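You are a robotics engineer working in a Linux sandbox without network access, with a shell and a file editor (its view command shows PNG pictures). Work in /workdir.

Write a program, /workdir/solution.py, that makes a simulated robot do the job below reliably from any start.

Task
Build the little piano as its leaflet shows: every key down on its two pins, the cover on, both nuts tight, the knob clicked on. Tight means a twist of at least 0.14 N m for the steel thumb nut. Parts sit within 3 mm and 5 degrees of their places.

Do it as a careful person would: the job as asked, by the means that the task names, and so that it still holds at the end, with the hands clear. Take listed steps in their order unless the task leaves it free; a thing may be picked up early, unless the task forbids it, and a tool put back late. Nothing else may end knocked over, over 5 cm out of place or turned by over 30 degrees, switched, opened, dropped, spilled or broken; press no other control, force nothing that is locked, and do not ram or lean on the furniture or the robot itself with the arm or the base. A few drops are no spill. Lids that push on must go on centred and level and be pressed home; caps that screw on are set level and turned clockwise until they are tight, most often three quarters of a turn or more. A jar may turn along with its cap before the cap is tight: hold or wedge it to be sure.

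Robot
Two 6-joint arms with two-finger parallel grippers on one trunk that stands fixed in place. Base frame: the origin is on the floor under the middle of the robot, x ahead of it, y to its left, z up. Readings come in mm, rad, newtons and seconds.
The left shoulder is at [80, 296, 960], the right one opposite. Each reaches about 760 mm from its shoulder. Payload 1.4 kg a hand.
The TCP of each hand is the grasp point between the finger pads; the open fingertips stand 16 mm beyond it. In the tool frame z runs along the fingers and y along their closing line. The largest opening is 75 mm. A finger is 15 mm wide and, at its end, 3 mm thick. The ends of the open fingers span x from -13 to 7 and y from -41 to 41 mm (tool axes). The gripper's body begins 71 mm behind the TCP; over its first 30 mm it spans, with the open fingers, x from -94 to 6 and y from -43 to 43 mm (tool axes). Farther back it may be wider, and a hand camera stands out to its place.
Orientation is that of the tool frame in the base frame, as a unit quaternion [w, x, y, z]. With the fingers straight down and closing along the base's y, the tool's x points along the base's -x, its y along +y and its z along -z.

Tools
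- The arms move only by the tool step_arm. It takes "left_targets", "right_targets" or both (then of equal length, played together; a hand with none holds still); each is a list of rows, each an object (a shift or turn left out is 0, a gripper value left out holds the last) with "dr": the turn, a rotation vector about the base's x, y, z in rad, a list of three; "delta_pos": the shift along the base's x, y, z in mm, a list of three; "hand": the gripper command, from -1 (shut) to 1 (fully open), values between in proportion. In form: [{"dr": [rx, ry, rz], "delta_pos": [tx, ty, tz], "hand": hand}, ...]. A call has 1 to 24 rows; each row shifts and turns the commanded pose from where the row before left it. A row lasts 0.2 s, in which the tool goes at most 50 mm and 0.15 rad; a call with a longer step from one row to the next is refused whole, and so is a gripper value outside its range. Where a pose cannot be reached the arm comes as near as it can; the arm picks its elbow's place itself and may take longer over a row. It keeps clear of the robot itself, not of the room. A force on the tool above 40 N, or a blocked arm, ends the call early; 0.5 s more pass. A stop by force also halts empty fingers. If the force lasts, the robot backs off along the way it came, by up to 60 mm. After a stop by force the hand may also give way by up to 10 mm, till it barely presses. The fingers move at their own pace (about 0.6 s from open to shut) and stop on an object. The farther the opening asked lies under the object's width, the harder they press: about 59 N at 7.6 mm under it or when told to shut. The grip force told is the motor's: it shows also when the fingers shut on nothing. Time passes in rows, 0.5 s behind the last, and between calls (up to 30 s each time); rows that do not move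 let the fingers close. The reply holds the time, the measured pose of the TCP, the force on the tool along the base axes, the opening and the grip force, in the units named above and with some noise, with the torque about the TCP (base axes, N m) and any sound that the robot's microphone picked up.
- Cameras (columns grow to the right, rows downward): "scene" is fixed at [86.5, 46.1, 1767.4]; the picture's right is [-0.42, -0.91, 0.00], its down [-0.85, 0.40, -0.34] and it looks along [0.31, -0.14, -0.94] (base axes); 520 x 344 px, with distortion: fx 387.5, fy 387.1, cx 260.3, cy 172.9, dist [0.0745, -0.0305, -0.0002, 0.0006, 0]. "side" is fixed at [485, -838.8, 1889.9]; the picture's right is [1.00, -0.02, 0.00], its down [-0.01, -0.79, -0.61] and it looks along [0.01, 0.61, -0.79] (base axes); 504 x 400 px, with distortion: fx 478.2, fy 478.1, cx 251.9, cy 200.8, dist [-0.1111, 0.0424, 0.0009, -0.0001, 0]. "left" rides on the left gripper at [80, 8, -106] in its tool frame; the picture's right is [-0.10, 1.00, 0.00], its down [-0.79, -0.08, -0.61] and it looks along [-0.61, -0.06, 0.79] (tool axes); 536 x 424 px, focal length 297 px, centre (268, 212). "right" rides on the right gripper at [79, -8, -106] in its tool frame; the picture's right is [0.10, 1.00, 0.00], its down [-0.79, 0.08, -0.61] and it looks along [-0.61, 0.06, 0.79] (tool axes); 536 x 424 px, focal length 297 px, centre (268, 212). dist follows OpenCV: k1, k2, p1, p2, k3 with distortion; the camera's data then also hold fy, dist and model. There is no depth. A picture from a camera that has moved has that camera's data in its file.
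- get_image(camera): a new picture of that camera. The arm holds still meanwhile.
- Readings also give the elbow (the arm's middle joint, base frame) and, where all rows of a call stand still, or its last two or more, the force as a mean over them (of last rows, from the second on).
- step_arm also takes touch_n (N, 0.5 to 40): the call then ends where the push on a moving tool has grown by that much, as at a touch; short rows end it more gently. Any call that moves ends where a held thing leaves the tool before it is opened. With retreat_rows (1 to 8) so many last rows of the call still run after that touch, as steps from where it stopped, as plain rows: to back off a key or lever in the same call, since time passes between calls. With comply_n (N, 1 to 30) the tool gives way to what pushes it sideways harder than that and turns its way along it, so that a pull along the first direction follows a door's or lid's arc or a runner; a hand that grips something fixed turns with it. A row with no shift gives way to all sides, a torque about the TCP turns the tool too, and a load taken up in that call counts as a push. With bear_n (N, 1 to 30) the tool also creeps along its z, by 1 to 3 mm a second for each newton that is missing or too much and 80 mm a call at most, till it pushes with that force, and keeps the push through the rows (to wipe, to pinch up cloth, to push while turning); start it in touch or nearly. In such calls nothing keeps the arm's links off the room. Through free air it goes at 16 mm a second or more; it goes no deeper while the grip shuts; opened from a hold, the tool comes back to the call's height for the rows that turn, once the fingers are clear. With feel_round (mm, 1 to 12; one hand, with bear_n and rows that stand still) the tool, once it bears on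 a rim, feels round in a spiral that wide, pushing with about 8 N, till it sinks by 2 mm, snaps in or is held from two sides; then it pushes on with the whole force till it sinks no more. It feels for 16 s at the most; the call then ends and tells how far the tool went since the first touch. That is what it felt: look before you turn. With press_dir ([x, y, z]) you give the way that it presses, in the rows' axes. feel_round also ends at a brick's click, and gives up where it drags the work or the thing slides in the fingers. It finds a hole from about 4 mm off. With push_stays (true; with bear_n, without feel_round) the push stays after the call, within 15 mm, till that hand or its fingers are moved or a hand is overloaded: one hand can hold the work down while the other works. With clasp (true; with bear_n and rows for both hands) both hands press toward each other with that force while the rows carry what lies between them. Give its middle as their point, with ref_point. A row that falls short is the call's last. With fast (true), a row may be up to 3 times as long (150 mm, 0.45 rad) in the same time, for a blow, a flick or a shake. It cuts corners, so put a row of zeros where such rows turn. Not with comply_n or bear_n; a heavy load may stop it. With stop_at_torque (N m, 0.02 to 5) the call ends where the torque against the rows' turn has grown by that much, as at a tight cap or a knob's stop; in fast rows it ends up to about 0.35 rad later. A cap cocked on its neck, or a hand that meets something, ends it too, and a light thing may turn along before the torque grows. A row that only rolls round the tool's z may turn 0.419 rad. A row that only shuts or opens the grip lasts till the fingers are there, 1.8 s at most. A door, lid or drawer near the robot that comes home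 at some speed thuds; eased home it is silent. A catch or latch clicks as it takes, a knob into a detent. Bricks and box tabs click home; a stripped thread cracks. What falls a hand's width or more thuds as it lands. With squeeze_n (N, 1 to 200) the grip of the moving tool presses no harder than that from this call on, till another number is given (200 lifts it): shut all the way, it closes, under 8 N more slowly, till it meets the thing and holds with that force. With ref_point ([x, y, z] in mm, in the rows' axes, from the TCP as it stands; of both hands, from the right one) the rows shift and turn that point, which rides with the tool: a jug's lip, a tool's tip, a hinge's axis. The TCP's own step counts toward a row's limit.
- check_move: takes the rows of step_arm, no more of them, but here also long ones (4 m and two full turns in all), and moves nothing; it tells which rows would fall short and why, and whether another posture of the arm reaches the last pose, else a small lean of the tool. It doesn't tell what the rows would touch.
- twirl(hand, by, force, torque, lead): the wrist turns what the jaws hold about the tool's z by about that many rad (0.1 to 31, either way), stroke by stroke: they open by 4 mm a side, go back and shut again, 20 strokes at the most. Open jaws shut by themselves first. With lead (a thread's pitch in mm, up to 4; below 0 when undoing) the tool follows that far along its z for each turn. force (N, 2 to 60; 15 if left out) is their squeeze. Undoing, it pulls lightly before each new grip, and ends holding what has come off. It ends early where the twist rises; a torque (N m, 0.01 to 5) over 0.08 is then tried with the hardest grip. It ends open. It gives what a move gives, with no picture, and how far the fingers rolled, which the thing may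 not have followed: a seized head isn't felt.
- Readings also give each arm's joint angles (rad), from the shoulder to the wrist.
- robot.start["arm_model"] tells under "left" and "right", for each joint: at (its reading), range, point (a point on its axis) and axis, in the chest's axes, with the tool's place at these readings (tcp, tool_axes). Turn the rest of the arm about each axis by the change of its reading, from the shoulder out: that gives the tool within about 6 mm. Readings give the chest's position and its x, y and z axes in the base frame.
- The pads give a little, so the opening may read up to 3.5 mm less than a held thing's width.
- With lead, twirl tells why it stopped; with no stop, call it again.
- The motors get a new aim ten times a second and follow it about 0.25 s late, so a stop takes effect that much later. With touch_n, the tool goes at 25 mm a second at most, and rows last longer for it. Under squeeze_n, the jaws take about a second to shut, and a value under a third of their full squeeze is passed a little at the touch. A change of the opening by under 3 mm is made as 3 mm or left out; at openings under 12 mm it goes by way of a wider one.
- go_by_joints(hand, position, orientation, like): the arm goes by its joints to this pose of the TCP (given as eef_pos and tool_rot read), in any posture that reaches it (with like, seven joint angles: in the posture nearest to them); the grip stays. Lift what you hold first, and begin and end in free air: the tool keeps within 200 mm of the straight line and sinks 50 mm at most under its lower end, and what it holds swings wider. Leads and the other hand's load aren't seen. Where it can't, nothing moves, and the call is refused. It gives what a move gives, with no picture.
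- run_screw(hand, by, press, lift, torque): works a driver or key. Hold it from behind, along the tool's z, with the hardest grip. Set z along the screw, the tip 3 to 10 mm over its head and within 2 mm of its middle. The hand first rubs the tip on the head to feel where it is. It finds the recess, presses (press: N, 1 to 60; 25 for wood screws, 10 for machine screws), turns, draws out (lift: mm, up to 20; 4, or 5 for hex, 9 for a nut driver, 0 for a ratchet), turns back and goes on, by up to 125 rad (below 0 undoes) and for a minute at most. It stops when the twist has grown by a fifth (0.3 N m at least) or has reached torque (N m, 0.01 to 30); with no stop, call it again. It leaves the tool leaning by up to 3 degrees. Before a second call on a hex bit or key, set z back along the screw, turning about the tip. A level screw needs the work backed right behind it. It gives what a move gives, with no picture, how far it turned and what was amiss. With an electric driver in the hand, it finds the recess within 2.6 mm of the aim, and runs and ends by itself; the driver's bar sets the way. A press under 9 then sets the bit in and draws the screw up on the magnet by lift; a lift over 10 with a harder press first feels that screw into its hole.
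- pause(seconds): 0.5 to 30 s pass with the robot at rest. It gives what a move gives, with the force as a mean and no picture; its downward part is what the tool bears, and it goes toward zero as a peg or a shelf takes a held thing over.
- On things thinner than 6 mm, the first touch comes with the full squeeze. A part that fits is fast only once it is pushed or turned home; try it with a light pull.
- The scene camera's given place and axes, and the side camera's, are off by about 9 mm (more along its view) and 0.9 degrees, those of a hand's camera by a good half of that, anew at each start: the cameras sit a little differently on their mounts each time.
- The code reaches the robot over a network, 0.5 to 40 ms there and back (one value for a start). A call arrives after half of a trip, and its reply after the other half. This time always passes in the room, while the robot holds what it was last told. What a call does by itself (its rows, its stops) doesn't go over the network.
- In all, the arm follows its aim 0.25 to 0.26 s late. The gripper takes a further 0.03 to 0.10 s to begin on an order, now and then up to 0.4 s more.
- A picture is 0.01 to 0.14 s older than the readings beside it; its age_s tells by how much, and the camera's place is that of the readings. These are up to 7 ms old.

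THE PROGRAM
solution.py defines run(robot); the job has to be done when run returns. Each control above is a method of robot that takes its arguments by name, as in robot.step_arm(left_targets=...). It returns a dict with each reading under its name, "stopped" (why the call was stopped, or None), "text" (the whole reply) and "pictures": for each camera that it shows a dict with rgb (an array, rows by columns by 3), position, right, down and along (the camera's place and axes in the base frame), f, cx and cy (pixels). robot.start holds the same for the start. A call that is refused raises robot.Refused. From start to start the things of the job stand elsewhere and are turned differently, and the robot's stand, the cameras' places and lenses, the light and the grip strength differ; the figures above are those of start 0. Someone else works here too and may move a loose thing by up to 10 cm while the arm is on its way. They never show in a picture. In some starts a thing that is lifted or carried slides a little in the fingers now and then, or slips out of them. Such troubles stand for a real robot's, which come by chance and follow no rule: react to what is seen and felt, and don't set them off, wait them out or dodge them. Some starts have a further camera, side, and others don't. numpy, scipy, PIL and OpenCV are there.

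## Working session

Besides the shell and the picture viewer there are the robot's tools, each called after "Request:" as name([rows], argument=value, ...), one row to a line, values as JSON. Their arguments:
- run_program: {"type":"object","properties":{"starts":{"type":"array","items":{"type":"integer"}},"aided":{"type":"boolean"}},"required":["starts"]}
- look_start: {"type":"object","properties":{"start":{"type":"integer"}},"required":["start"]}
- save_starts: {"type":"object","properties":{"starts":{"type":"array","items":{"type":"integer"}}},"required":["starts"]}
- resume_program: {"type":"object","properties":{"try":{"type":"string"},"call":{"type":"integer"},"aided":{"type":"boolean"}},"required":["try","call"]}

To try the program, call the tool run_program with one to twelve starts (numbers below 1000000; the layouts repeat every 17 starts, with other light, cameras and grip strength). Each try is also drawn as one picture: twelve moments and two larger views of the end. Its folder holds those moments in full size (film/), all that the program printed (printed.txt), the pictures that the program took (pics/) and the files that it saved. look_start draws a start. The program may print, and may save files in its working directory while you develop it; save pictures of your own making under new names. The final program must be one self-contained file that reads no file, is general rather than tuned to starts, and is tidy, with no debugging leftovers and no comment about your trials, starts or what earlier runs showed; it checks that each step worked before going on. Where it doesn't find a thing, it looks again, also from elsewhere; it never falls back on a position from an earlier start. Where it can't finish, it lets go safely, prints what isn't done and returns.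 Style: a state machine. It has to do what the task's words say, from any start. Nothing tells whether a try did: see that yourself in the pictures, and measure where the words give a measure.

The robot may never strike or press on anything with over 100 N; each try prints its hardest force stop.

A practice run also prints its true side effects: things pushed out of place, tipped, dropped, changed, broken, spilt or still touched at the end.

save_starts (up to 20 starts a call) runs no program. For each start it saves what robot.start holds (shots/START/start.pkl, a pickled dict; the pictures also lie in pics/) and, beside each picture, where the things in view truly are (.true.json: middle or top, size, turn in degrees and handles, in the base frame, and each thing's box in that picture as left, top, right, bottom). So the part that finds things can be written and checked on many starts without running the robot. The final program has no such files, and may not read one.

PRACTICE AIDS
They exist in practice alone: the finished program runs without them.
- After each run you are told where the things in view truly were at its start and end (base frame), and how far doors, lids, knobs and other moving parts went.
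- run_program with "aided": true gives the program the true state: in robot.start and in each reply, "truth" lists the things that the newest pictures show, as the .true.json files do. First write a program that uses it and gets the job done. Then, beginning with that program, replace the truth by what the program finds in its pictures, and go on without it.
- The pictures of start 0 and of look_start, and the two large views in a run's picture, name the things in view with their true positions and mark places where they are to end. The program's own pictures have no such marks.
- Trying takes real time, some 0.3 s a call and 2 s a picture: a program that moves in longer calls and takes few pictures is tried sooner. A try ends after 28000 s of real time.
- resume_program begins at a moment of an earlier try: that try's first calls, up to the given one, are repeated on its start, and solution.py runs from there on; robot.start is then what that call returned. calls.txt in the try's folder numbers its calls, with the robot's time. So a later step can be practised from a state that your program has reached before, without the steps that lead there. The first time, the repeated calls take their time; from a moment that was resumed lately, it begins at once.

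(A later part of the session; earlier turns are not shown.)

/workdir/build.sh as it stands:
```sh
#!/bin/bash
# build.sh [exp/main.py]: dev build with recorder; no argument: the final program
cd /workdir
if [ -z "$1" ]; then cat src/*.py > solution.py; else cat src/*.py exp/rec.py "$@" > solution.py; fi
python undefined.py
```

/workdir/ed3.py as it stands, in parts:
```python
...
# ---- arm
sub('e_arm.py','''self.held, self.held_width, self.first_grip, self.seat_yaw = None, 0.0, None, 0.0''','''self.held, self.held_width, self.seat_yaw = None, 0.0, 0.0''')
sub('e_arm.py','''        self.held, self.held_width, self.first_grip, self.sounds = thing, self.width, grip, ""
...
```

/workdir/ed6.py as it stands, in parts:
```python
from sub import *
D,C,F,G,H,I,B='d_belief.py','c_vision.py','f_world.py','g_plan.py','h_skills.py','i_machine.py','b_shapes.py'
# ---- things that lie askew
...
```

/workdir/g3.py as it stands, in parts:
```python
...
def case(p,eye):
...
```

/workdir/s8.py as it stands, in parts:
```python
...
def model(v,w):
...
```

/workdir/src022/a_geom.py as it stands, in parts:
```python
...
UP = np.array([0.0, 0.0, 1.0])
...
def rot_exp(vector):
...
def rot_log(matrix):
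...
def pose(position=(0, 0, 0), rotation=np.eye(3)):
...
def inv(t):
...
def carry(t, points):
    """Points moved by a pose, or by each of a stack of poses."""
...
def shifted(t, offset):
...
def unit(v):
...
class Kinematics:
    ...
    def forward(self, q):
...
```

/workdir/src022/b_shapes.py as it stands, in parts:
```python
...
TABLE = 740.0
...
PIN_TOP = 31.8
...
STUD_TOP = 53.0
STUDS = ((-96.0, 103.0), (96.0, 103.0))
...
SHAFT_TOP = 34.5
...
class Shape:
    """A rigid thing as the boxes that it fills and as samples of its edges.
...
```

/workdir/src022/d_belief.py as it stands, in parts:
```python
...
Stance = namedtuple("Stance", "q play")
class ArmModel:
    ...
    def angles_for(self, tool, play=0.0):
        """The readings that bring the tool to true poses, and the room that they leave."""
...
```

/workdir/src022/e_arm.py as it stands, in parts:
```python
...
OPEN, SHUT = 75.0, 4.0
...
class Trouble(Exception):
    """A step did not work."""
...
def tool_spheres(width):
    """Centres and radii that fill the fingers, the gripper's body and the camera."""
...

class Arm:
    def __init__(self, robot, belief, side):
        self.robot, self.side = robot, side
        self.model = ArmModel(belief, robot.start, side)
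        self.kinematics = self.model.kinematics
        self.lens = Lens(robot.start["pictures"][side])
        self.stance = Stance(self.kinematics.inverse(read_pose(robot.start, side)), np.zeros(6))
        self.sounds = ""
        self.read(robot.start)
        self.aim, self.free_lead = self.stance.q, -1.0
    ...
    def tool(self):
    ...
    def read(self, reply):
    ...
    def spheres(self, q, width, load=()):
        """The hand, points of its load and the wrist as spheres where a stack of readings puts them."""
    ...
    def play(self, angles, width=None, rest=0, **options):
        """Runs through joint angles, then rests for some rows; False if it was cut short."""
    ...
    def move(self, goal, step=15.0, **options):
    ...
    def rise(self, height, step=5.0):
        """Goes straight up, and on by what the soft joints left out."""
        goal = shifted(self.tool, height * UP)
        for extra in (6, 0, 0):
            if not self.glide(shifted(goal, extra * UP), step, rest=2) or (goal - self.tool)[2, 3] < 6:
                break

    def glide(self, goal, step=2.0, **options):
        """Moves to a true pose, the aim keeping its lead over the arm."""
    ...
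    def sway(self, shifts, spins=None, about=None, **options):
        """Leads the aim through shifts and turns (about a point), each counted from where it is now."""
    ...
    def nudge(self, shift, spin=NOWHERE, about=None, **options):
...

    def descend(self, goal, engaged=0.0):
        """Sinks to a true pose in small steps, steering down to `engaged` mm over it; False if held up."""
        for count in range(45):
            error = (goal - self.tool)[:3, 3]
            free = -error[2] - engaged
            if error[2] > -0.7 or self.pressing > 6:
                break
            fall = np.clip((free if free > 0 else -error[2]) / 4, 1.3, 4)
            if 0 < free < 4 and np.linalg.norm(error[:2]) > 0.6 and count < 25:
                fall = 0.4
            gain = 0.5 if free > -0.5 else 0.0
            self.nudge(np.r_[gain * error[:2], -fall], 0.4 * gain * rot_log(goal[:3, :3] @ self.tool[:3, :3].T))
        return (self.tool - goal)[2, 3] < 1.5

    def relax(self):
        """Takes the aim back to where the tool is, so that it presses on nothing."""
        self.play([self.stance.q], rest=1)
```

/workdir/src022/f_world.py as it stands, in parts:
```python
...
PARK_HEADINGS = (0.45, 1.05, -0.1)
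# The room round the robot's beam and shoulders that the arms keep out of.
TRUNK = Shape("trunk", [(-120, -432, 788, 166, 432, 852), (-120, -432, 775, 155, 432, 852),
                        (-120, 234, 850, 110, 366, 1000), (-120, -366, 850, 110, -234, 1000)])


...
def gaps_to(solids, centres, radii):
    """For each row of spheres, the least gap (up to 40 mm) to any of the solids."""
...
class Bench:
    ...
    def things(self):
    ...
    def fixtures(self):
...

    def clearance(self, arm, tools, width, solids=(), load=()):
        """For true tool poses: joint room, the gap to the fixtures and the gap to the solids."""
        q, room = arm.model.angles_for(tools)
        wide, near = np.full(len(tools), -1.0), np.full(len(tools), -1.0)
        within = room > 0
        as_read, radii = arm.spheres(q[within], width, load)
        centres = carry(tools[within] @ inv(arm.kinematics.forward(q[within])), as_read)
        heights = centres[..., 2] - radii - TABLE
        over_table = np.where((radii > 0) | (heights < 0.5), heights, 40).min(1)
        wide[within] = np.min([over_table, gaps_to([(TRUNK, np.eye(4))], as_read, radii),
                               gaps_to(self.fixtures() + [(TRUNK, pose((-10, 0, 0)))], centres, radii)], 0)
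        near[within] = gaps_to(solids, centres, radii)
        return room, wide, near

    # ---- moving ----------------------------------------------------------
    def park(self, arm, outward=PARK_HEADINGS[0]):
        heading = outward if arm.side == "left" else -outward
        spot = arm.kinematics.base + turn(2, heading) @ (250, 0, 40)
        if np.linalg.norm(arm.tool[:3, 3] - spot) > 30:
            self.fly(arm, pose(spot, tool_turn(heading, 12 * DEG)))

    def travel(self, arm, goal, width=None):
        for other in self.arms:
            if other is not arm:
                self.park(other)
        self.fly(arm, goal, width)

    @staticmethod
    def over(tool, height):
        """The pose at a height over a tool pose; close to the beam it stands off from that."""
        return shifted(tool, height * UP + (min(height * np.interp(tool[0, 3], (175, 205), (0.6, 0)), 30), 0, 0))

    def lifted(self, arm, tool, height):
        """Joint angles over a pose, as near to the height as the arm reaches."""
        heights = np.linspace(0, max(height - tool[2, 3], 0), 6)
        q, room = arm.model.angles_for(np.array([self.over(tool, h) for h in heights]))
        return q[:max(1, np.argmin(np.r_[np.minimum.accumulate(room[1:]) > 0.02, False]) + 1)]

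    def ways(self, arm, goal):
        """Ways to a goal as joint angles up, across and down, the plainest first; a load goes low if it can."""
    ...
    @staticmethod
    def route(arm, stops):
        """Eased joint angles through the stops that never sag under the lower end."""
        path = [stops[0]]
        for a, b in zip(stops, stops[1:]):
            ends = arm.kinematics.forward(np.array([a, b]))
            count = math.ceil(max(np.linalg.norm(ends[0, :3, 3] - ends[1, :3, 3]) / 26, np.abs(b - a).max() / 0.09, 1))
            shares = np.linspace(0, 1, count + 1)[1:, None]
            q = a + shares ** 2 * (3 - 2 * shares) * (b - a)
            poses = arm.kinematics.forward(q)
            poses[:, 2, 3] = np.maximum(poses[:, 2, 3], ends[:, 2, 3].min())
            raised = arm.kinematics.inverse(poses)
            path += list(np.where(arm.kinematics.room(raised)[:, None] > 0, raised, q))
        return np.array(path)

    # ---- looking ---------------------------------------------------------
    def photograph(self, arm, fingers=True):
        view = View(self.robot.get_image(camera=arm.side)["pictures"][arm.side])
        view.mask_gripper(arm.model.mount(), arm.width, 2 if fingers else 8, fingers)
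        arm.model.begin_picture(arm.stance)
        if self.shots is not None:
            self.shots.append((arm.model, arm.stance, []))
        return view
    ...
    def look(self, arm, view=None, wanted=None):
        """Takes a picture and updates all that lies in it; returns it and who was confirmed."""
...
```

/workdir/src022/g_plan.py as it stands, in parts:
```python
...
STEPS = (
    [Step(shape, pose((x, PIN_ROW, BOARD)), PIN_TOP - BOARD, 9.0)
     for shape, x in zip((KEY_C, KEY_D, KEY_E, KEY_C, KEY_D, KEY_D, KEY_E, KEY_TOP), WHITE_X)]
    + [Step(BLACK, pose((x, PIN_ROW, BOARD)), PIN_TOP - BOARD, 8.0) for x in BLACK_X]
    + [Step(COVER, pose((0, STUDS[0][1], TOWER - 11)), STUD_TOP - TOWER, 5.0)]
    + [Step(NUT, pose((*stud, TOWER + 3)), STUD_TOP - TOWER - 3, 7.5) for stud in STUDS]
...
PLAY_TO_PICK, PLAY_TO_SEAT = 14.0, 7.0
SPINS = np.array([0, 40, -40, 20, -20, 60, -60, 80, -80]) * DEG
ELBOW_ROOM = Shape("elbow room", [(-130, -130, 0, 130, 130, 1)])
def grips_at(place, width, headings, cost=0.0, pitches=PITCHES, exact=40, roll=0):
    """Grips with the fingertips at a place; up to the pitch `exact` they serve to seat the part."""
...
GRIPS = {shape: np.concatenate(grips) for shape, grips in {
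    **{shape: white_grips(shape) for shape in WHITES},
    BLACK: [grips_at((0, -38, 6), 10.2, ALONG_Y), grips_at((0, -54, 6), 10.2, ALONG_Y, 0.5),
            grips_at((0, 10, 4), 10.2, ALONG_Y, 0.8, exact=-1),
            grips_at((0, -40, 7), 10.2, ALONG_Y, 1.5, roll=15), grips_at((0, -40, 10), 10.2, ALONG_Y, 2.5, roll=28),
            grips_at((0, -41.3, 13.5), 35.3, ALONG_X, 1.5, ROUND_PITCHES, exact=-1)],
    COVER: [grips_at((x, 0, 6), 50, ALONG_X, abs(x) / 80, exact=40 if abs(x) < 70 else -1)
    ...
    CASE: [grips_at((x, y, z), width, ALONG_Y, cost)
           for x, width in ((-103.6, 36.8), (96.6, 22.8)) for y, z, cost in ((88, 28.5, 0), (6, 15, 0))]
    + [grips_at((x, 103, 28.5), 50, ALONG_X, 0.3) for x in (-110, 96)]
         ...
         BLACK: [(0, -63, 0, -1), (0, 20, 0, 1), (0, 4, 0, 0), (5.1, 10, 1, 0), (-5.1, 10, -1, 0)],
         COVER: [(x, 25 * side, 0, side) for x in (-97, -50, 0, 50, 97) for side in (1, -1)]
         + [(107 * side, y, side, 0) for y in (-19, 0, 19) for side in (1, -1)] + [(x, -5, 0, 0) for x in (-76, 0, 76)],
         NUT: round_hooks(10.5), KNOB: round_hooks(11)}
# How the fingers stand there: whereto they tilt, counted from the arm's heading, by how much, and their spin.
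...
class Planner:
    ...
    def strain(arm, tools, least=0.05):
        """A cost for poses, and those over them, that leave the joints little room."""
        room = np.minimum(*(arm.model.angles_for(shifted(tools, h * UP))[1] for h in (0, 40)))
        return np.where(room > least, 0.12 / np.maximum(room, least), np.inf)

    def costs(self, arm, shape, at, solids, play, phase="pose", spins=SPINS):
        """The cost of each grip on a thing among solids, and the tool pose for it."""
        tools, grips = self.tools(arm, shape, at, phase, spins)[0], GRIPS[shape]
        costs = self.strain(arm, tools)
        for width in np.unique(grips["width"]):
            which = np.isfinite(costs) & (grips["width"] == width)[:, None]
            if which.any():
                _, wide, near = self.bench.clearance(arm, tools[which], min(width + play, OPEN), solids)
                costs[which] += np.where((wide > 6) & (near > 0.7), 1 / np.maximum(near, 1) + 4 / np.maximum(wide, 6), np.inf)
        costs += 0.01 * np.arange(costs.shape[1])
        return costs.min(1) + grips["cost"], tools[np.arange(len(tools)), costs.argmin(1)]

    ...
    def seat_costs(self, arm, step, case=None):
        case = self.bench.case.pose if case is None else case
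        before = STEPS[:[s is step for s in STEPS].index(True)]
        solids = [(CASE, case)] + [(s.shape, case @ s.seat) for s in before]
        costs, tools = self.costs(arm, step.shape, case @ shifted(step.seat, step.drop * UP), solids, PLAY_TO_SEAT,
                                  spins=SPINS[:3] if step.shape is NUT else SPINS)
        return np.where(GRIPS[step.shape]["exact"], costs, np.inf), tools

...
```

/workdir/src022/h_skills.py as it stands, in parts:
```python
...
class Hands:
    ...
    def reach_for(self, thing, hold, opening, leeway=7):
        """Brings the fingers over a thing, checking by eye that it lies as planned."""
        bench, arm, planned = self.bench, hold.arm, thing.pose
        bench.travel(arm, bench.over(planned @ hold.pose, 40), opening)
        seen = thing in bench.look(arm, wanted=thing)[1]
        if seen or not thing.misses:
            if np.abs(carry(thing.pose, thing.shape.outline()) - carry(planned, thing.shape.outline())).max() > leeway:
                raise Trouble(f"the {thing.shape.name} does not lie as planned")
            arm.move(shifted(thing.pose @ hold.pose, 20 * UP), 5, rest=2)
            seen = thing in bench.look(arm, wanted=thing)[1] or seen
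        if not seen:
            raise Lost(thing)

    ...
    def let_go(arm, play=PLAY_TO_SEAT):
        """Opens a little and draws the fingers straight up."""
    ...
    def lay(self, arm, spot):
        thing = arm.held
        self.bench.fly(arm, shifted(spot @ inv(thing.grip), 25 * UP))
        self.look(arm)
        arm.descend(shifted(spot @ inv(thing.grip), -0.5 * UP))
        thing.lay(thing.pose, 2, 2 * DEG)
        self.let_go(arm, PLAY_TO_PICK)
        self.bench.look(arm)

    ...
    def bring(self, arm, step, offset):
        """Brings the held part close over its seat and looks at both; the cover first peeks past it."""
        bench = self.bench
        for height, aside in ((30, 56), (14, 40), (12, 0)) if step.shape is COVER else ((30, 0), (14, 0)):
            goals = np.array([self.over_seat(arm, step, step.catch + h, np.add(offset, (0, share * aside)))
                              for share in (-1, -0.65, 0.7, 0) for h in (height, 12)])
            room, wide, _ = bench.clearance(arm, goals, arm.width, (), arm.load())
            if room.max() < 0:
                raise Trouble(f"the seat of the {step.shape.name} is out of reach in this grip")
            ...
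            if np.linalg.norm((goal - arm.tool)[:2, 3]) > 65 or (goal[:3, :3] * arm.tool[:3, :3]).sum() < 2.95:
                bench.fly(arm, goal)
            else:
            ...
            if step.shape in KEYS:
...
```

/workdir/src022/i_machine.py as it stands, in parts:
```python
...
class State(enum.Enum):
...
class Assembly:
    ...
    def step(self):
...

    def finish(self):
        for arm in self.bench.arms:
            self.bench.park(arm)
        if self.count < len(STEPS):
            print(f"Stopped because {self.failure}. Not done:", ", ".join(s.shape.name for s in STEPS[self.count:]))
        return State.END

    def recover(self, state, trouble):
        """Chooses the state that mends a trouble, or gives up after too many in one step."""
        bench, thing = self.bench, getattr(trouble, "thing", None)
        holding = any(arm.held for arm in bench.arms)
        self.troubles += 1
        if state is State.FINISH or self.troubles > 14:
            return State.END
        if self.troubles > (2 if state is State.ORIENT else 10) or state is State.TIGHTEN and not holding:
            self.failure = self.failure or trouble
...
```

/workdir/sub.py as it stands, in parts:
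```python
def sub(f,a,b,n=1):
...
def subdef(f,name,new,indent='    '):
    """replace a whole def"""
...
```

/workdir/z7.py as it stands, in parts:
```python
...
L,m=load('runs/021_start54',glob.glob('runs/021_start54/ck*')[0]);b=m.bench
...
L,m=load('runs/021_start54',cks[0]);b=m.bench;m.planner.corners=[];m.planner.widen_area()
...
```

```bash
cd /workdir && cat sub.py && cat > p1.py <<'E'
from sub import *
sub('e_arm.py','''class Arm:
''','''def guard_spheres(width):
    """The spheres round the fingers, the gripper's body and the camera that the robot keeps off its own trunk."""
    finger = np.array([(1, -1, 9, 22), (-12, -2, -28, 37), (-45, 6, -47, 32), (-1, 18, -53, 24), (-86, 17, -63, 25)])
    half = np.vstack([finger + (0, width / 2, 0, 0), [(-79, 28, -81, 30), (0, 32, -71, 21), (93, 5, -119, 18)]])
    return np.vstack([half, half * (1, -1, 1, 1), [(40, 0, -115, 23)]])


def over(tool, height):
    """The poses at a height over tool poses; close to the robot's beam they stand off from it."""
    off = np.minimum(height * np.interp(tool[..., 0, 3], (165, 205), (0.9, 0)), 30)
    return shifted(tool, np.multiply.outer(off, (1, 0, 0)) + height * UP)


class Arm:
''')
subdef('e_arm.py','spheres','''def spheres(self, q, local):
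    """Spheres given in the tool frame, and those of the wrist, where a stack of readings puts them."""
    frames = self.kinematics.frames(q)
    wrist = [frames[3][:, :3, 3], frames[5][:, :3, 3], (frames[4] @ (45, 0, 0, 1))[:, :3]]
    return np.concatenate([carry(frames[6], local[:, :3]), np.stack(wrist, 1)], 1), np.r_[local[:, 3], 50, 45, 42]
''')
sub('e_arm.py','''        """Goes straight up, and on by what the soft joints left out."""
        goal = shifted(self.tool, height * UP)''','''        """Goes up, and on by what the soft joints left out."""
        goal = over(self.tool, height)''')
subdef('e_arm.py','descend','''def descend(self, goal, engaged=0.0):
    """Sinks to a true pose in small steps, steering down to `engaged` mm over it; False if held up."""
    refusals = 0
    for count in range(45):
        height = (self.tool - goal)[2, 3]
        if height < 0.7 or self.pressing > 6 or refusals > 2:
            break
        beside, free = (over(goal, max(height - 10, 0)) - self.tool)[:2, 3], height - engaged
        fall = np.clip((free if free > 0 else height) / 4, 1.3, 4)
        if 0 < free < 4 and np.linalg.norm(beside) > 0.6 and count < 25:
            fall = 0.4
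        gain = 0.5 if free > -0.5 else 0.0
        spin = 0.4 * gain * rot_log(goal[:3, :3] @ self.tool[:3, :3].T)
        refusals += not self.nudge(np.r_[gain * beside, -fall], spin)
    return (self.tool - goal)[2, 3] < 1.5
''')
sub('f_world.py','''# The room round the robot's beam and shoulders that the arms keep out of.
TRUNK = Shape("trunk", [(-120, -432, 788, 166, 432, 852), (-120, -432, 775, 155, 432, 852),
                        (-120, 234, 850, 110, 366, 1000), (-120, -366, 850, 110, -234, 1000)])
''','''TRUNK = Shape("beam and shoulders", [(-120, -432, 790, 150, 432, 852),
                                     (-120, 234, 850, 98, 366, 1000), (-120, -366, 850, 98, -234, 1000)])
POSTS = Shape("room round pins, studs and shaft", [(-85, 80, 0, 85, 120, PIN_TOP), (-116, 13, 0, -92, 37, SHAFT_TOP)]
              + [(x - 12, y - 12, 0, x + 12, y + 12, STUD_TOP) for x, y in STUDS])
''')
subdef('f_world.py','clearance','''def clearance(self, arm, tools, width, solids=(), load=()):
    """For true tool poses: joint room, the gap to the fixtures and the gap to the solids."""
    q, room = arm.model.angles_for(tools)
    wide, near = np.full(len(tools), -1.0), np.full(len(tools), -1.0)
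    within = room > 0
    load = np.c_[np.reshape(load, (-1, 3)), np.zeros(len(load))]
    as_read, radii = arm.spheres(q[within], np.vstack([tool_spheres(width), load]))
    centres = carry(tools[within] @ inv(arm.kinematics.forward(q[within])), as_read)
    heights = centres[..., 2] - radii - TABLE
    over_table = np.where((radii > 0) | (heights < 0.5), heights, 40).min(1)
    wide[within] = np.min([over_table, self.trunk_gap(arm, q[within], width),
                           gaps_to(self.fixtures() + [(TRUNK, pose((4, 0, 0)))], centres, radii)], 0)
    near[within] = gaps_to(solids, centres, radii)
    return room, wide, near

@staticmethod
def trunk_gap(arm, q, width):
    """How far a stack of readings stays from where the robot stops the arm before its trunk."""
    return gaps_to([(TRUNK, np.eye(4))], *arm.spheres(q, guard_spheres(width))) + 2
''')
s=open('src/f_world.py').read();a=s.index('    @staticmethod\n    def over(');b=s.index('    def lifted(');open('src/f_world.py','w').write(s[:a]+s[b:])
sub('f_world.py','''    def lifted(self, arm, tool, height):''','''    @staticmethod
    def lifted(arm, tool, height):''')
sub('f_world.py','self.over(tool, h)','over(tool, h)')
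subdef('f_world.py','fly','''def risk(self, arm, angles):
    """Adds up along a way how closely it passes other things."""
    tools, solids = arm.model.tool(Stance(angles, 0.0)), self.solids([arm.held])
    solids += [(POSTS, self.case.pose)] if self.case else []
    _, wide, near = self.clearance(arm, tools, arm.width, solids, arm.load())
    wanting = np.maximum(20 - wide, 0) ** 2 * (1 + 4 * (wide < 2))
    wanting += np.maximum(16 - near, 0) ** 2 * (1 + 4 * (near < 4))
    return wanting[1:] @ np.linalg.norm(np.diff(carry(tools, [(0, 0, 0), (80, 0, 0)]), axis=0), axis=2).max(1) / 100

def fly(self, arm, goal, width=None):
    """Goes up, over to the goal by the clearest of a few routes, and down to it."""
    best = np.inf, None
    for k, way in enumerate(self.ways(arm, goal)):
        if best[0] < 8 * k:
            break
        best = min(best, (self.risk(arm, way[1]) + 8 * k, way), key=lambda option: option[0])
    up, across, down = best[1]
    if not arm.play(list(up[2::2]) + list(across) + list(down[::-1][1:]), width, rest=2):
        arm.sway(np.array([(20, 0, 0), (25, 0, 15)]) * (arm.tool[0, 3] < 330, 0, 1))
        raise Trouble(f"the {arm.side} arm was stopped on its way")
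    if arm.model.tool(Stance(down[-1], 0.0))[2, 3] > goal[2, 3] + 12:
        arm.aim = arm.aim + 0.6 * (arm.stance.q - arm.aim)
''')
subdef('f_world.py','route','''def route(arm, stops):
    """Eased joint angles through the stops that never sag under the lower end and keep a load level."""
    path = [stops[0]]
    for a, b in zip(stops, stops[1:]):
        ends = arm.model.tool(Stance(np.array([a, b]), 0.0))
        count = math.ceil(max(np.linalg.norm(ends[0, :3, 3] - ends[1, :3, 3]) / 26, np.abs(b - a).max() / 0.09, 1))
        shares = np.linspace(0, 1, count + 1)[1:, None]
        shares = shares ** 2 * (3 - 2 * shares)
        q = a + shares * (b - a)
        tools = arm.model.tool(Stance(q, 0.0))
        tools[:, 2, 3] = np.maximum(tools[:, 2, 3], ends[:, 2, 3].min())
        upward = unit(ends[0, 2, :3] + shares * (ends[1] - ends[0])[2, :3])
        slants = np.cross(np.einsum("nij,nj->ni", tools[:, :3, :3], upward), UP)
        for share in (1, 0.5, 0) if arm.held else (0,):
            levelled = [rot_exp(share * slant) for slant in slants] @ tools[:, :3, :3]
            raised, room = arm.model.angles_for(pose(tools[:, :3, 3], levelled))
            if room.min() > 0:
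                break
        path += list(np.where(room[:, None] > 0, raised, q))
    return np.array(path)
''')
sub('h_skills.py','''        bench.travel(arm, bench.over(planned @ hold.pose, 40), opening)''','''        bench.travel(arm, over(planned @ hold.pose, 40), opening)''')
sub('h_skills.py','''            arm.move(shifted(thing.pose @ hold.pose, 20 * UP), 5, rest=2)
            seen = thing in bench.look(arm, wanted=thing)[1] or seen''','''            arm.move(over(thing.pose @ hold.pose, 20), 5, rest=2)
            seen = thing in bench.look(arm, wanted=thing)[1] or seen and not thing.misses''')
sub('h_skills.py','''        self.bench.fly(arm, shifted(spot @ inv(thing.grip), 25 * UP))
        self.look(arm)
        arm.descend(shifted(spot @ inv(thing.grip), -0.5 * UP))
''','''        self.bench.travel(arm, over(spot @ inv(thing.grip), 25))
        self.look(arm)
        arm.descend(shifted(spot @ inv(thing.grip), -0.5 * UP))
        if (arm.tool - spot @ inv(thing.grip))[2, 3] > 6:
            arm.relax()
            raise Trouble(f"the {thing.shape.name} did not get down to the table")
''')
sub('h_skills.py','bench.fly(arm, goal)','bench.travel(arm, goal)')
sub('g_plan.py','grips_at((0, -41.3, 13.5), 35.3,','grips_at((0, -42.8, 13.5), 38.6,')
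sub('g_plan.py','((88, 28.5, 0), (6, 15, 0))','((100, 30, 0), (6, 15, 0))')
sub('g_plan.py','for x in (-97, -50, 0, 50, 97) for side in (1, -1)]\n         + [(107 * side, y, side, 0) for y in (-19, 0, 19) for side in (1, -1)] + [(x, -5, 0, 0) for x in (-76, 0, 76)],','for x in (-97, -50, 0, 50, 97) for side in (1, -1)]\n         + [(107 * side, y, side, 0) for y in (-19, 0, 19) for side in (1, -1)]\n         + [(x, 0, 0, 0) for x in (-96, -76, 0, 76, 96)],')
sub('g_plan.py','''        room = np.minimum(*(arm.model.angles_for(shifted(tools, h * UP))[1] for h in (0, 40)))''','''        room = np.minimum(*(arm.model.angles_for(at)[1] for at in (tools, over(tools, 40))))''')
sub('g_plan.py','''                _, wide, near = self.bench.clearance(arm, tools[which], min(width + play, OPEN), solids)
                costs[which] += np.where((wide > 6) & (near > 0.7), 1 / np.maximum(near, 1) + 4 / np.maximum(wide, 6), np.inf)''','''                opening, above = min(width + play, OPEN), arm.model.angles_for(over(tools[which], 20))[0]
                _, wide, near = self.bench.clearance(arm, tools[which], opening, solids)
                wide = np.minimum(wide, self.bench.trunk_gap(arm, above, opening))
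                closeness = 1 / np.maximum(near, 1) + 6 / np.maximum(wide, 6)
                costs[which] += np.where((wide > 6) & (near > 0.7), closeness, np.inf)''')
sub('g_plan.py','''        return np.where(GRIPS[step.shape]["exact"], costs, np.inf), tools''','''        bend = arm.model.angles_for(over(tools, 40))[0][:, 2] - arm.kinematics.straight
        return np.where(GRIPS[step.shape]["exact"] & (bend > LEAST_BEND), costs, np.inf), tools''')
sub('g_plan.py','''SPINS = np''','''# An elbow that is straighter than this (rad) is too unsteady to seat a part.
LEAST_BEND = 0.37
SPINS = np''')
subdef('i_machine.py','finish','''def finish(self):
    for arm in sorted(self.bench.arms, key=lambda a: not a.held):
        with contextlib.suppress(Trouble):
            if arm.held:
                arm.glide(shifted(arm.tool, (TABLE + 12 - arm.tool[2, 3]) * UP), 4, touch_n=6)
        with contextlib.suppress(Trouble):
            if arm.held:
                self.hands.let_go(arm, PLAY_TO_PICK)
            self.bench.park(arm)
    if self.count < len(STEPS):
        print(f"Stopped because {self.failure}. Not done:", ", ".join(s.shape.name for s in STEPS[self.count:]))
    return State.END
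''')
sub('i_machine.py','''        if state is State.FINISH or self.troubles > 14:
            return State.END
''','''        if self.troubles > 14:
            return State.FINISH
''')
E
python p1.py && ./build.sh exp/go.py; cat t5.py bed2.py z7.py
```

```text
def sub(f,a,b,n=1):
    f='/workdir/src/'+f if not f.startswith(('/','exp')) else f
    s=open(f).read();assert s.count(a)>=1,(f,a);open(f,'w').write(s.replace(a,b) if n==0 else s.replace(a,b,n))
def subdef(f,name,new,indent='    '):
    """replace a whole def"""
    import re
    f='/workdir/src/'+f;L=open(f).read().split('\n');i=[k for k,l in enumerate(L) if l.startswith(f'{indent}def {name}(')];assert len(i)==1,(name,i);i=i[0];j=i+1
    while j<len(L) and (not L[j].strip() or L[j].startswith(indent+' ')): j+=1
    while not L[j-1].strip(): j-=1
    if L[i-1].strip().startswith('@'): i-=1
    L[i:j]=new.strip('\n').split('\n') if new else []
    s='\n'.join(L)
    if not new: s=s.replace('\n\n\n'+indent+'def','\n\n'+indent+'def') if indent else s.replace('\n\n\n\n\n','\n\n\n')
    open(f,'w').write(s)
from bed2 import *
for n in [int(x) for x in sys.argv[2:]] or range(17):
    b,P=make(n,None if sys.argv[1]=='-' else n+int(sys.argv[1]));m=Assembly.__new__(Assembly);m.bench=b;m.planner=P;m.count=m.moves=0;t0=time.time();out=[]
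    for it in range(90):
        try: s=m.choose()
        except Trouble as e: out.append(f'!!{m.count} {e}');break
        p=m.plan
        if s is State.FINISH: break
        if s is State.MOUNT: p[0].sit(b.case,m.step.seat);b.marks+=[p[0]]*(p[0].shape in WHITES);m.count+=1;m.moves=0;out.append(p[1].arm.side[0].upper())
        if s is State.FERRY: p[0].lay(p[2],1,.01);out.append('f' if p[0].shape is m.step.shape else 'c')
        if s is State.FETCH:
            T=p[0].pose@p[1].pose;pt=carry(inv(p[3][0]),P.hooked[-1]);h=min(HOOKS[p[0].shape],key=lambda h:np.linalg.norm(h[:2]-pt[:2]))
            o=overhang(T[None,:3,:3],p[0].pose[:3,:2]@h[2:])[0] if any(h[2:]) else 9
            p[0].lay(p[3][-1],1,.01);out.append(f"<{p[0].shape.name[:3]}{180-tilt_of(p[1].pose)/DEG:.0f} {pt[0]:.0f},{pt[1]:.0f} o{o:.1f}>")
        if s is State.MOVE_CASE: out.append(f'M({np.linalg.norm(carry(p[1],CASE.middle)-b.case.middle):.0f},{wrap(yaw_of(p[1])-yaw_of(b.case.pose))/DEG:.0f})');b.case.lay(p[1],1,.01)
    print(n,''.join(out),round(time.time()-t0),flush=True)
from bed import *
LY=pickle.load(open('/workdir/v/layouts.pkl','rb'))
SH={s.name:s for s in STOCK}
_make=make
def make(n,seed=None):
    rng=np.random.default_rng(seed);b=Bench(Fake(n));T=truth(n)
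    tc=[t for t in T if 'case' in t['name']][0];b.case=Thing(b.belief,CASE,truepose(tc,CASE));b.case.sightings=1
    if n in LY:
        _,parts,case,leaf=max(LY[n][::-1],key=lambda e:len(e[1]));E=b.case.pose@inv(case);b.leaflet=E@leaf
        for s,at in parts: b.parts.append(Thing(b.belief,SH[s],E@at))
    else: b.leaflet=pickle.load(open(f'/workdir/v/leaf{n}.pkl','rb'))
    for t in b.parts: t.sightings=1
    W=[KEY_C,KEY_D,KEY_E,KEY_C,KEY_D,KEY_D,KEY_E,KEY_TOP]
    for t in T:
        s={'black piano key':BLACK,'grey key cover':COVER,'steel thumb nut':NUT,'white piano key':KEY_D}.get(t['name'])
        if s and all(np.linalg.norm(p.middle[:2]-t['centre'][:2])>15 for p in b.parts):
            if s is KEY_D: s=[w for w in rng.permutation(W) if w in b.missing()][0]
            b.parts.append(Thing(b.belief,s,truepose(t,s)));b.parts[-1].sightings=1
    P=Planner(b);P.widen_area()
    while b.missing():
        s=b.missing()[0];at=flat_pose(*rng.uniform((150,-550),(700,550)),TABLE,rng.uniform(0,6.3))
        if P.inside(s,at[None])[0] and outline_gaps(s,at[None],b.solids())[0]>25: b.parts.append(Thing(b.belief,s,at));b.parts[-1].sightings=1
    if seed is not None:
        for a in b.arms:
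            for ix in (a.model.offset,a.model.footing): b.belief.mean[ix]=b.belief.first_sigma[ix]*rng.standard_normal(6)*.6
    return b,P
# smoke test: kinematic fake robot, pictures from a log; exercises code paths for exceptions only
from dev import *
L,m=load('runs/021_start54',glob.glob('runs/021_start54/ck*')[0]);b=m.bench
m.planner.corners=[];m.planner.widen_area()
import re
cks=sorted(glob.glob('runs/021_start54/ck*'),key=lambda f:int(re.findall(r'ck(\d+)',f)[0]))
L,m=load('runs/021_start54',cks[0]);b=m.bench;m.planner.corners=[];m.planner.widen_area()
class Kin:
    def __init__(s): s.aim={a.side:a.kinematics.forward(a.aim) for a in b.arms};s.w={a.side:a.width for a in b.arms};s.n=0
    def rep(s):
        o={'stopped':None,'text':'','time_s':0}
        for k,T in s.aim.items():
            x,y,z,w=Rotation.from_matrix(T[:3,:3]).as_quat();o.update({k+'_eef_pos':T[:3,3],k+'_tool_rot':[w,x,y,z],k+'_width':s.w[k],k+'_wrist_force':[0,0,0],k+'_wrist_torque':[0,0,0]})
        return o
    def step_arm(s,**kw):
        s.n+=1
        for k in s.aim:
            for r in kw.get(k+'_targets',[]):
                s.aim[k]=pose(s.aim[k][:3,3]+r['delta_pos'],rot_exp(r.get('dr',[0,0,0]))@s.aim[k][:3,:3])
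                if 'hand' in r:
                    s.w[k]=(r['hand']+1)*37.5
                    if s.w[k]<1 and m.plan and m.state in(State.MOUNT,State.FERRY): s.w[k]=GRIPS[m.plan[0].shape]['width'][m.plan[1].number]-1
                    if s.w[k]<1 and m.state is State.MOVE_CASE: s.w[k]=GRIPS[CASE]['width'][m.plan[0].number]-1
                    if s.w[k]<1 and m.state is State.TIGHTEN: s.w[k]=20
        return s.rep()
    def pause(s,**k): return s.rep()
    def get_image(s,camera): return {'pictures':L[0][2]['pictures']}
R=Kin();b.robot=R
for a in b.arms: a.robot=R
look=Bench.look
Bench.look=lambda s,arm,view=None,wanted=None:(view or s.photograph(arm),[s.case]+s.parts)
View.fit=lambda *a,**k:None
Hands.press_down=lambda *a:0.
Hands.screw=lambda *a:True
Hands.snap_on=lambda *a:True
st=State.CHOOSE
while st is not State.END:
    m.state=st
    try: st=getattr(m,st.name.lower())()
    except Trouble as t: print('T',t);st=m.recover(st,t)
    print(st.name[:3],end=' ',flush=True)
print(m.count,R.n)
b.parts.pop(0);b.survey(b.case.middle,2);print('ok')
```

```bash
cd /workdir && cp src022/*.py src/ && python - <<'E'
s=open('sub.py').read()
s=s.replace("    if L[i-1].strip().startswith('@'): i-=1\n","    if L[i-1].strip().startswith('@'): i-=1\n    if new and not new.lstrip('\\n').startswith(indent): new='\\n'.join(indent+l if l else l for l in new.split('\\n'))\n")
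open('sub.py','w').write(s)
s=open('p1.py').read().replace("'''def route(arm, stops):","'''@staticmethod\ndef route(arm, stops):");open('p1.py','w').write(s)
E
python p1.py && ./build.sh exp/go.py && python z7.py 2>&1 | tail -3 | cut -c1-700; (python t5.py - 0 1 2 3 4 5 6 7 8 > v/t5a.txt 2>&1 & python t5.py - 9 10 11 12 13 14 15 16 > v/t5b.txt 2>&1 &) ; sleep 400; cat v/t5a.txt v/t5b.txt
```

```text
FIN Stopped because no nut was found. Not done: nut, knob
END 15 1442
ok
0 LLLRfLcfRRRLLLRfRfM(179,-45)LfLfLL 7
1 LRRfRRRRRLLfRfRfRM(120,15)RLRL 4
2 RRRfRRfRfRfRRRfRfRfRM(63,0)RRRL 6
3 LLLLLRRRLLLfM(206,-45)LRfLfL<nut57 7,-8 o0.6>fLL 12
4 LLLRRfLfRRLLLLfRM(134,-45)RfL<nut57 5,-9 o0.4><nut57 7,-8 o0.4>fRL 7
5 LLRfLLRRLLLLfLfLM(152,-45)<cov57 -50,-25 o1.0>fLfLfLL 7
6 RRRRRfRRfRRRfRfRfRM(181,-30)<cov51 97,25 o0.6>RfLfRL 7
7 LLLfLRfLRfRLLLfLfLM(165,-30)<cov57 76,0 o9.0>fLfLfLL 6
8 fRfRRfRfRfRLLfRfRfRLLM(82,-30)fLfR<nut57 3,10 o0.6>fLR 7
9 fLLLfLfLfLfLLLLfLfLfLM(184,30)fLfLRL 6
10 RRRRRRc<whi57 10,-40 o1.3>RRRfRfRfRfRfM(184,-45)RfLfRL 7
11 LLLRLRRRLLLLLM(161,-15)<cov57 107,0 o1.1>fLfLfLL 6
12 fcM(189,-30)fRLLfRRfLRLLLLfRfL<cov57 0,25 o1.1>RfLfLL 44
13 LLLfLLfLfLfLLLLfLfLM(126,15)fRfLfLL 6
14 LLLRRRRRLLfRfRfRM(146,-45)<cov57 -76,0 o9.0>c<cov57 0,25 o1.1>fLfLRL 8
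15 LLRRRfLfRRLLRfLfLM(152,-45)fRLRfL 6
16 RRRfRRfRfRRRRfRfRfRM(85,0)RRRR 6
```

```bash
cd /workdir && python pm2.py 4 0.75 022_start68:333-345:2 022_start68:381-392:2 022_start68:679-690:2 022_start68:738-760:2 022_start68:979-990:2 022_start68:1134-1150:2
```

```text
(no output)
```

View /workdir/v/a.png

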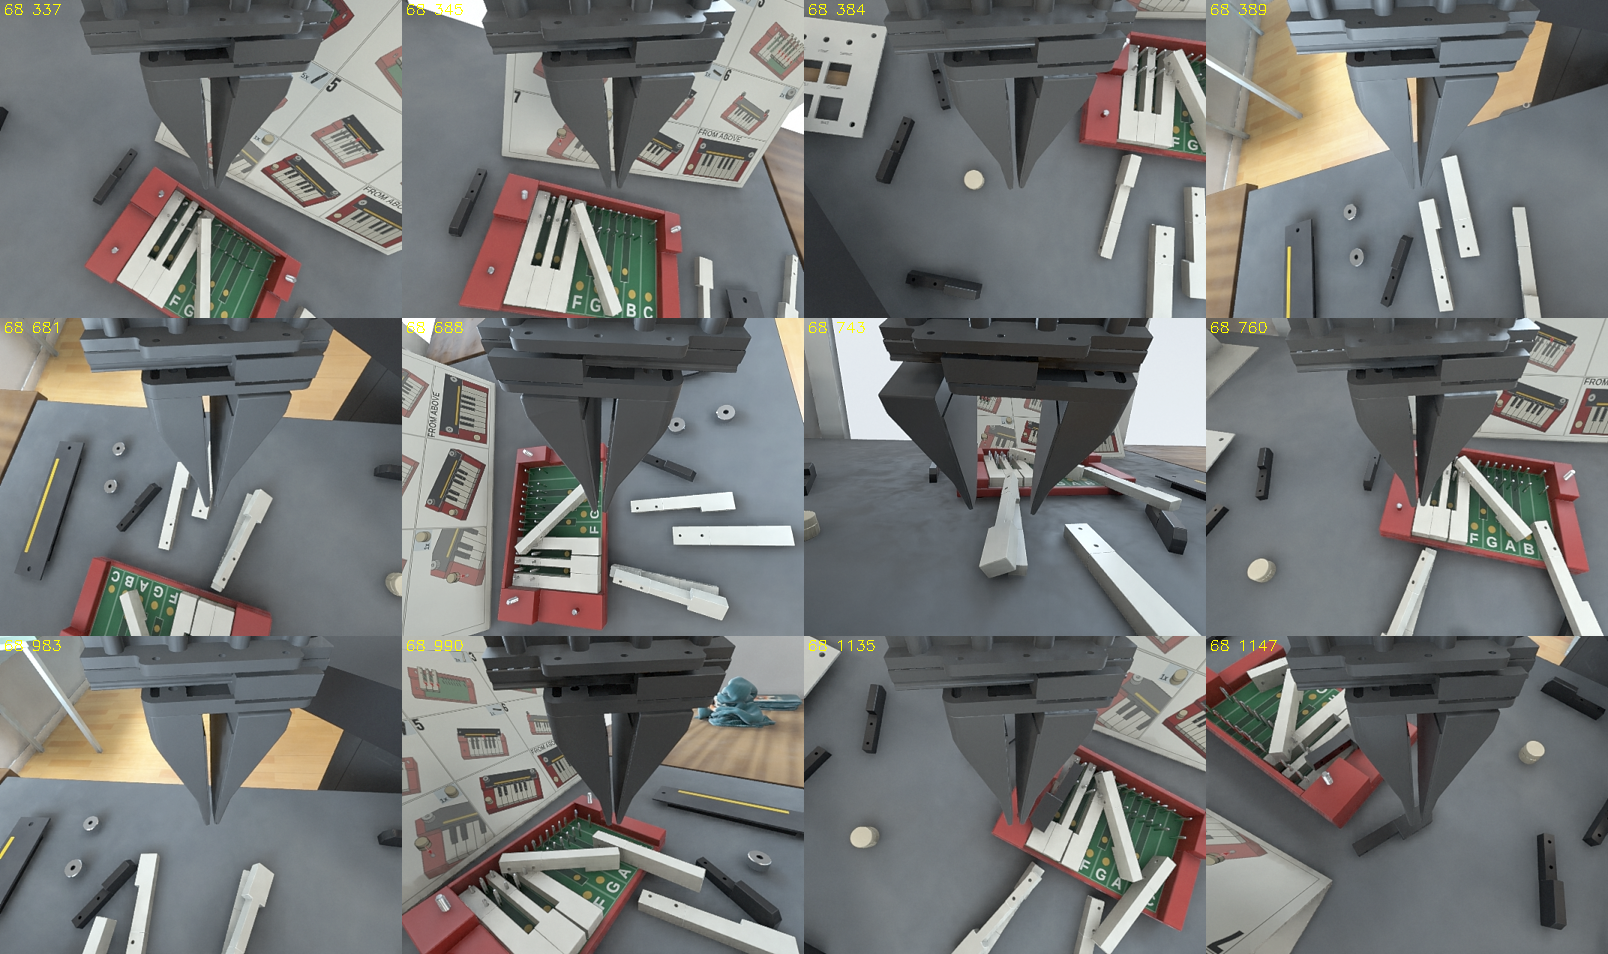

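```bash
cd /workdir && cat z5.py; awk -F'[[ ]' '$2>=520 && $2<=700' runs/021_start51/notes.txt | grep -v held | cut -c1-150; python pm2.py 4 0.75 021_start51:551-600:8 022_start69:474-690:4
```

```text
from dev import *
d,ck,lo,hi=sys.argv[1],sys.argv[2],int(sys.argv[3]),int(sys.argv[4]);lost=np.r_[float(sys.argv[5]),float(sys.argv[6]),TABLE]
L,m=load('runs/'+d,glob.glob(f'runs/{d}/ck{ck}_*')[0]);b=m.bench
print([s.name for s in b.missing()],len(b.parts))
ims=[]
for i,a,v in views(L,b,lo,hi):
    a.model.begin_picture(a.stance);n0=list(b.parts);b.hints=[];t0=time.time()
    _,seen=b.look(a,v)
    if b.missing(): b.discover(a,v,lost)
    new=[t for t in b.parts if t not in n0];ask=[t for t in b.parts if t.askew]
    dist=np.linalg.norm(a.camera[:3,3]-lost)
    print(i,round(dist),round(time.time()-t0,1),'new',[(t.shape.name,t.askew) for t in new],'hints',[(s.name[:12],at[:3,3].round().tolist()) for s,at in b.hints],[(t.middle.round(1).tolist(),round(tilt_of(t.pose)/DEG,1),t in seen,t.misses) for t in ask])
    if (new or ask or b.hints) and len(ims)<6:
        im=canvas(v,1.3)
        for s,at in [(t.shape,t.pose) for t in set(new+ask)]: drawfit(im,v,s,inv(a.camera)@at,sc=1.3)
        for s,at in b.hints: drawfit(im,v,s,inv(a.camera)@at,sc=1.3,col=(0,0,255))
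        ims.append(up(im,i))
if ims: cv2.imwrite('v/a.png',mont(ims,3))
[522 916s]   height [ 0.3 -0.2  8.9  0.2  0.1  1.9] [0.7 9. ] [-1.7 -1.6 -6.3]
[529 930s]   touch -0.13
[530 931s]   leans [ 0.  -0.8 -0.   0.   0.5  0.3]
[531 932s] == ck 531 CHOOSE 6
[531 932s] MOUNT white key E/B [439. -15.] -42 R at [  0. -89.  19.] yaw 90 tilt 35 
[547 943s]   grasp w 19.0 off [ 0.5 -0.1 -0. ]
[551 949s] TROUBLE SET_DOWN 6 the white key E/B slipped out of the fingers
[655 1306s] survey False ['white key E/B'] 16
[656 1307s] == ck 656 CHOOSE 6
[656 1307s] TROUBLE CHOOSE 6 no white key E/B was found
[699 1451s] TROUBLE SURVEY 6 the right arm was stopped on its way
[700 1452s] == ck 700 CHOOSE 6
[700 1452s] TROUBLE CHOOSE 6 no white key E/B was found
```

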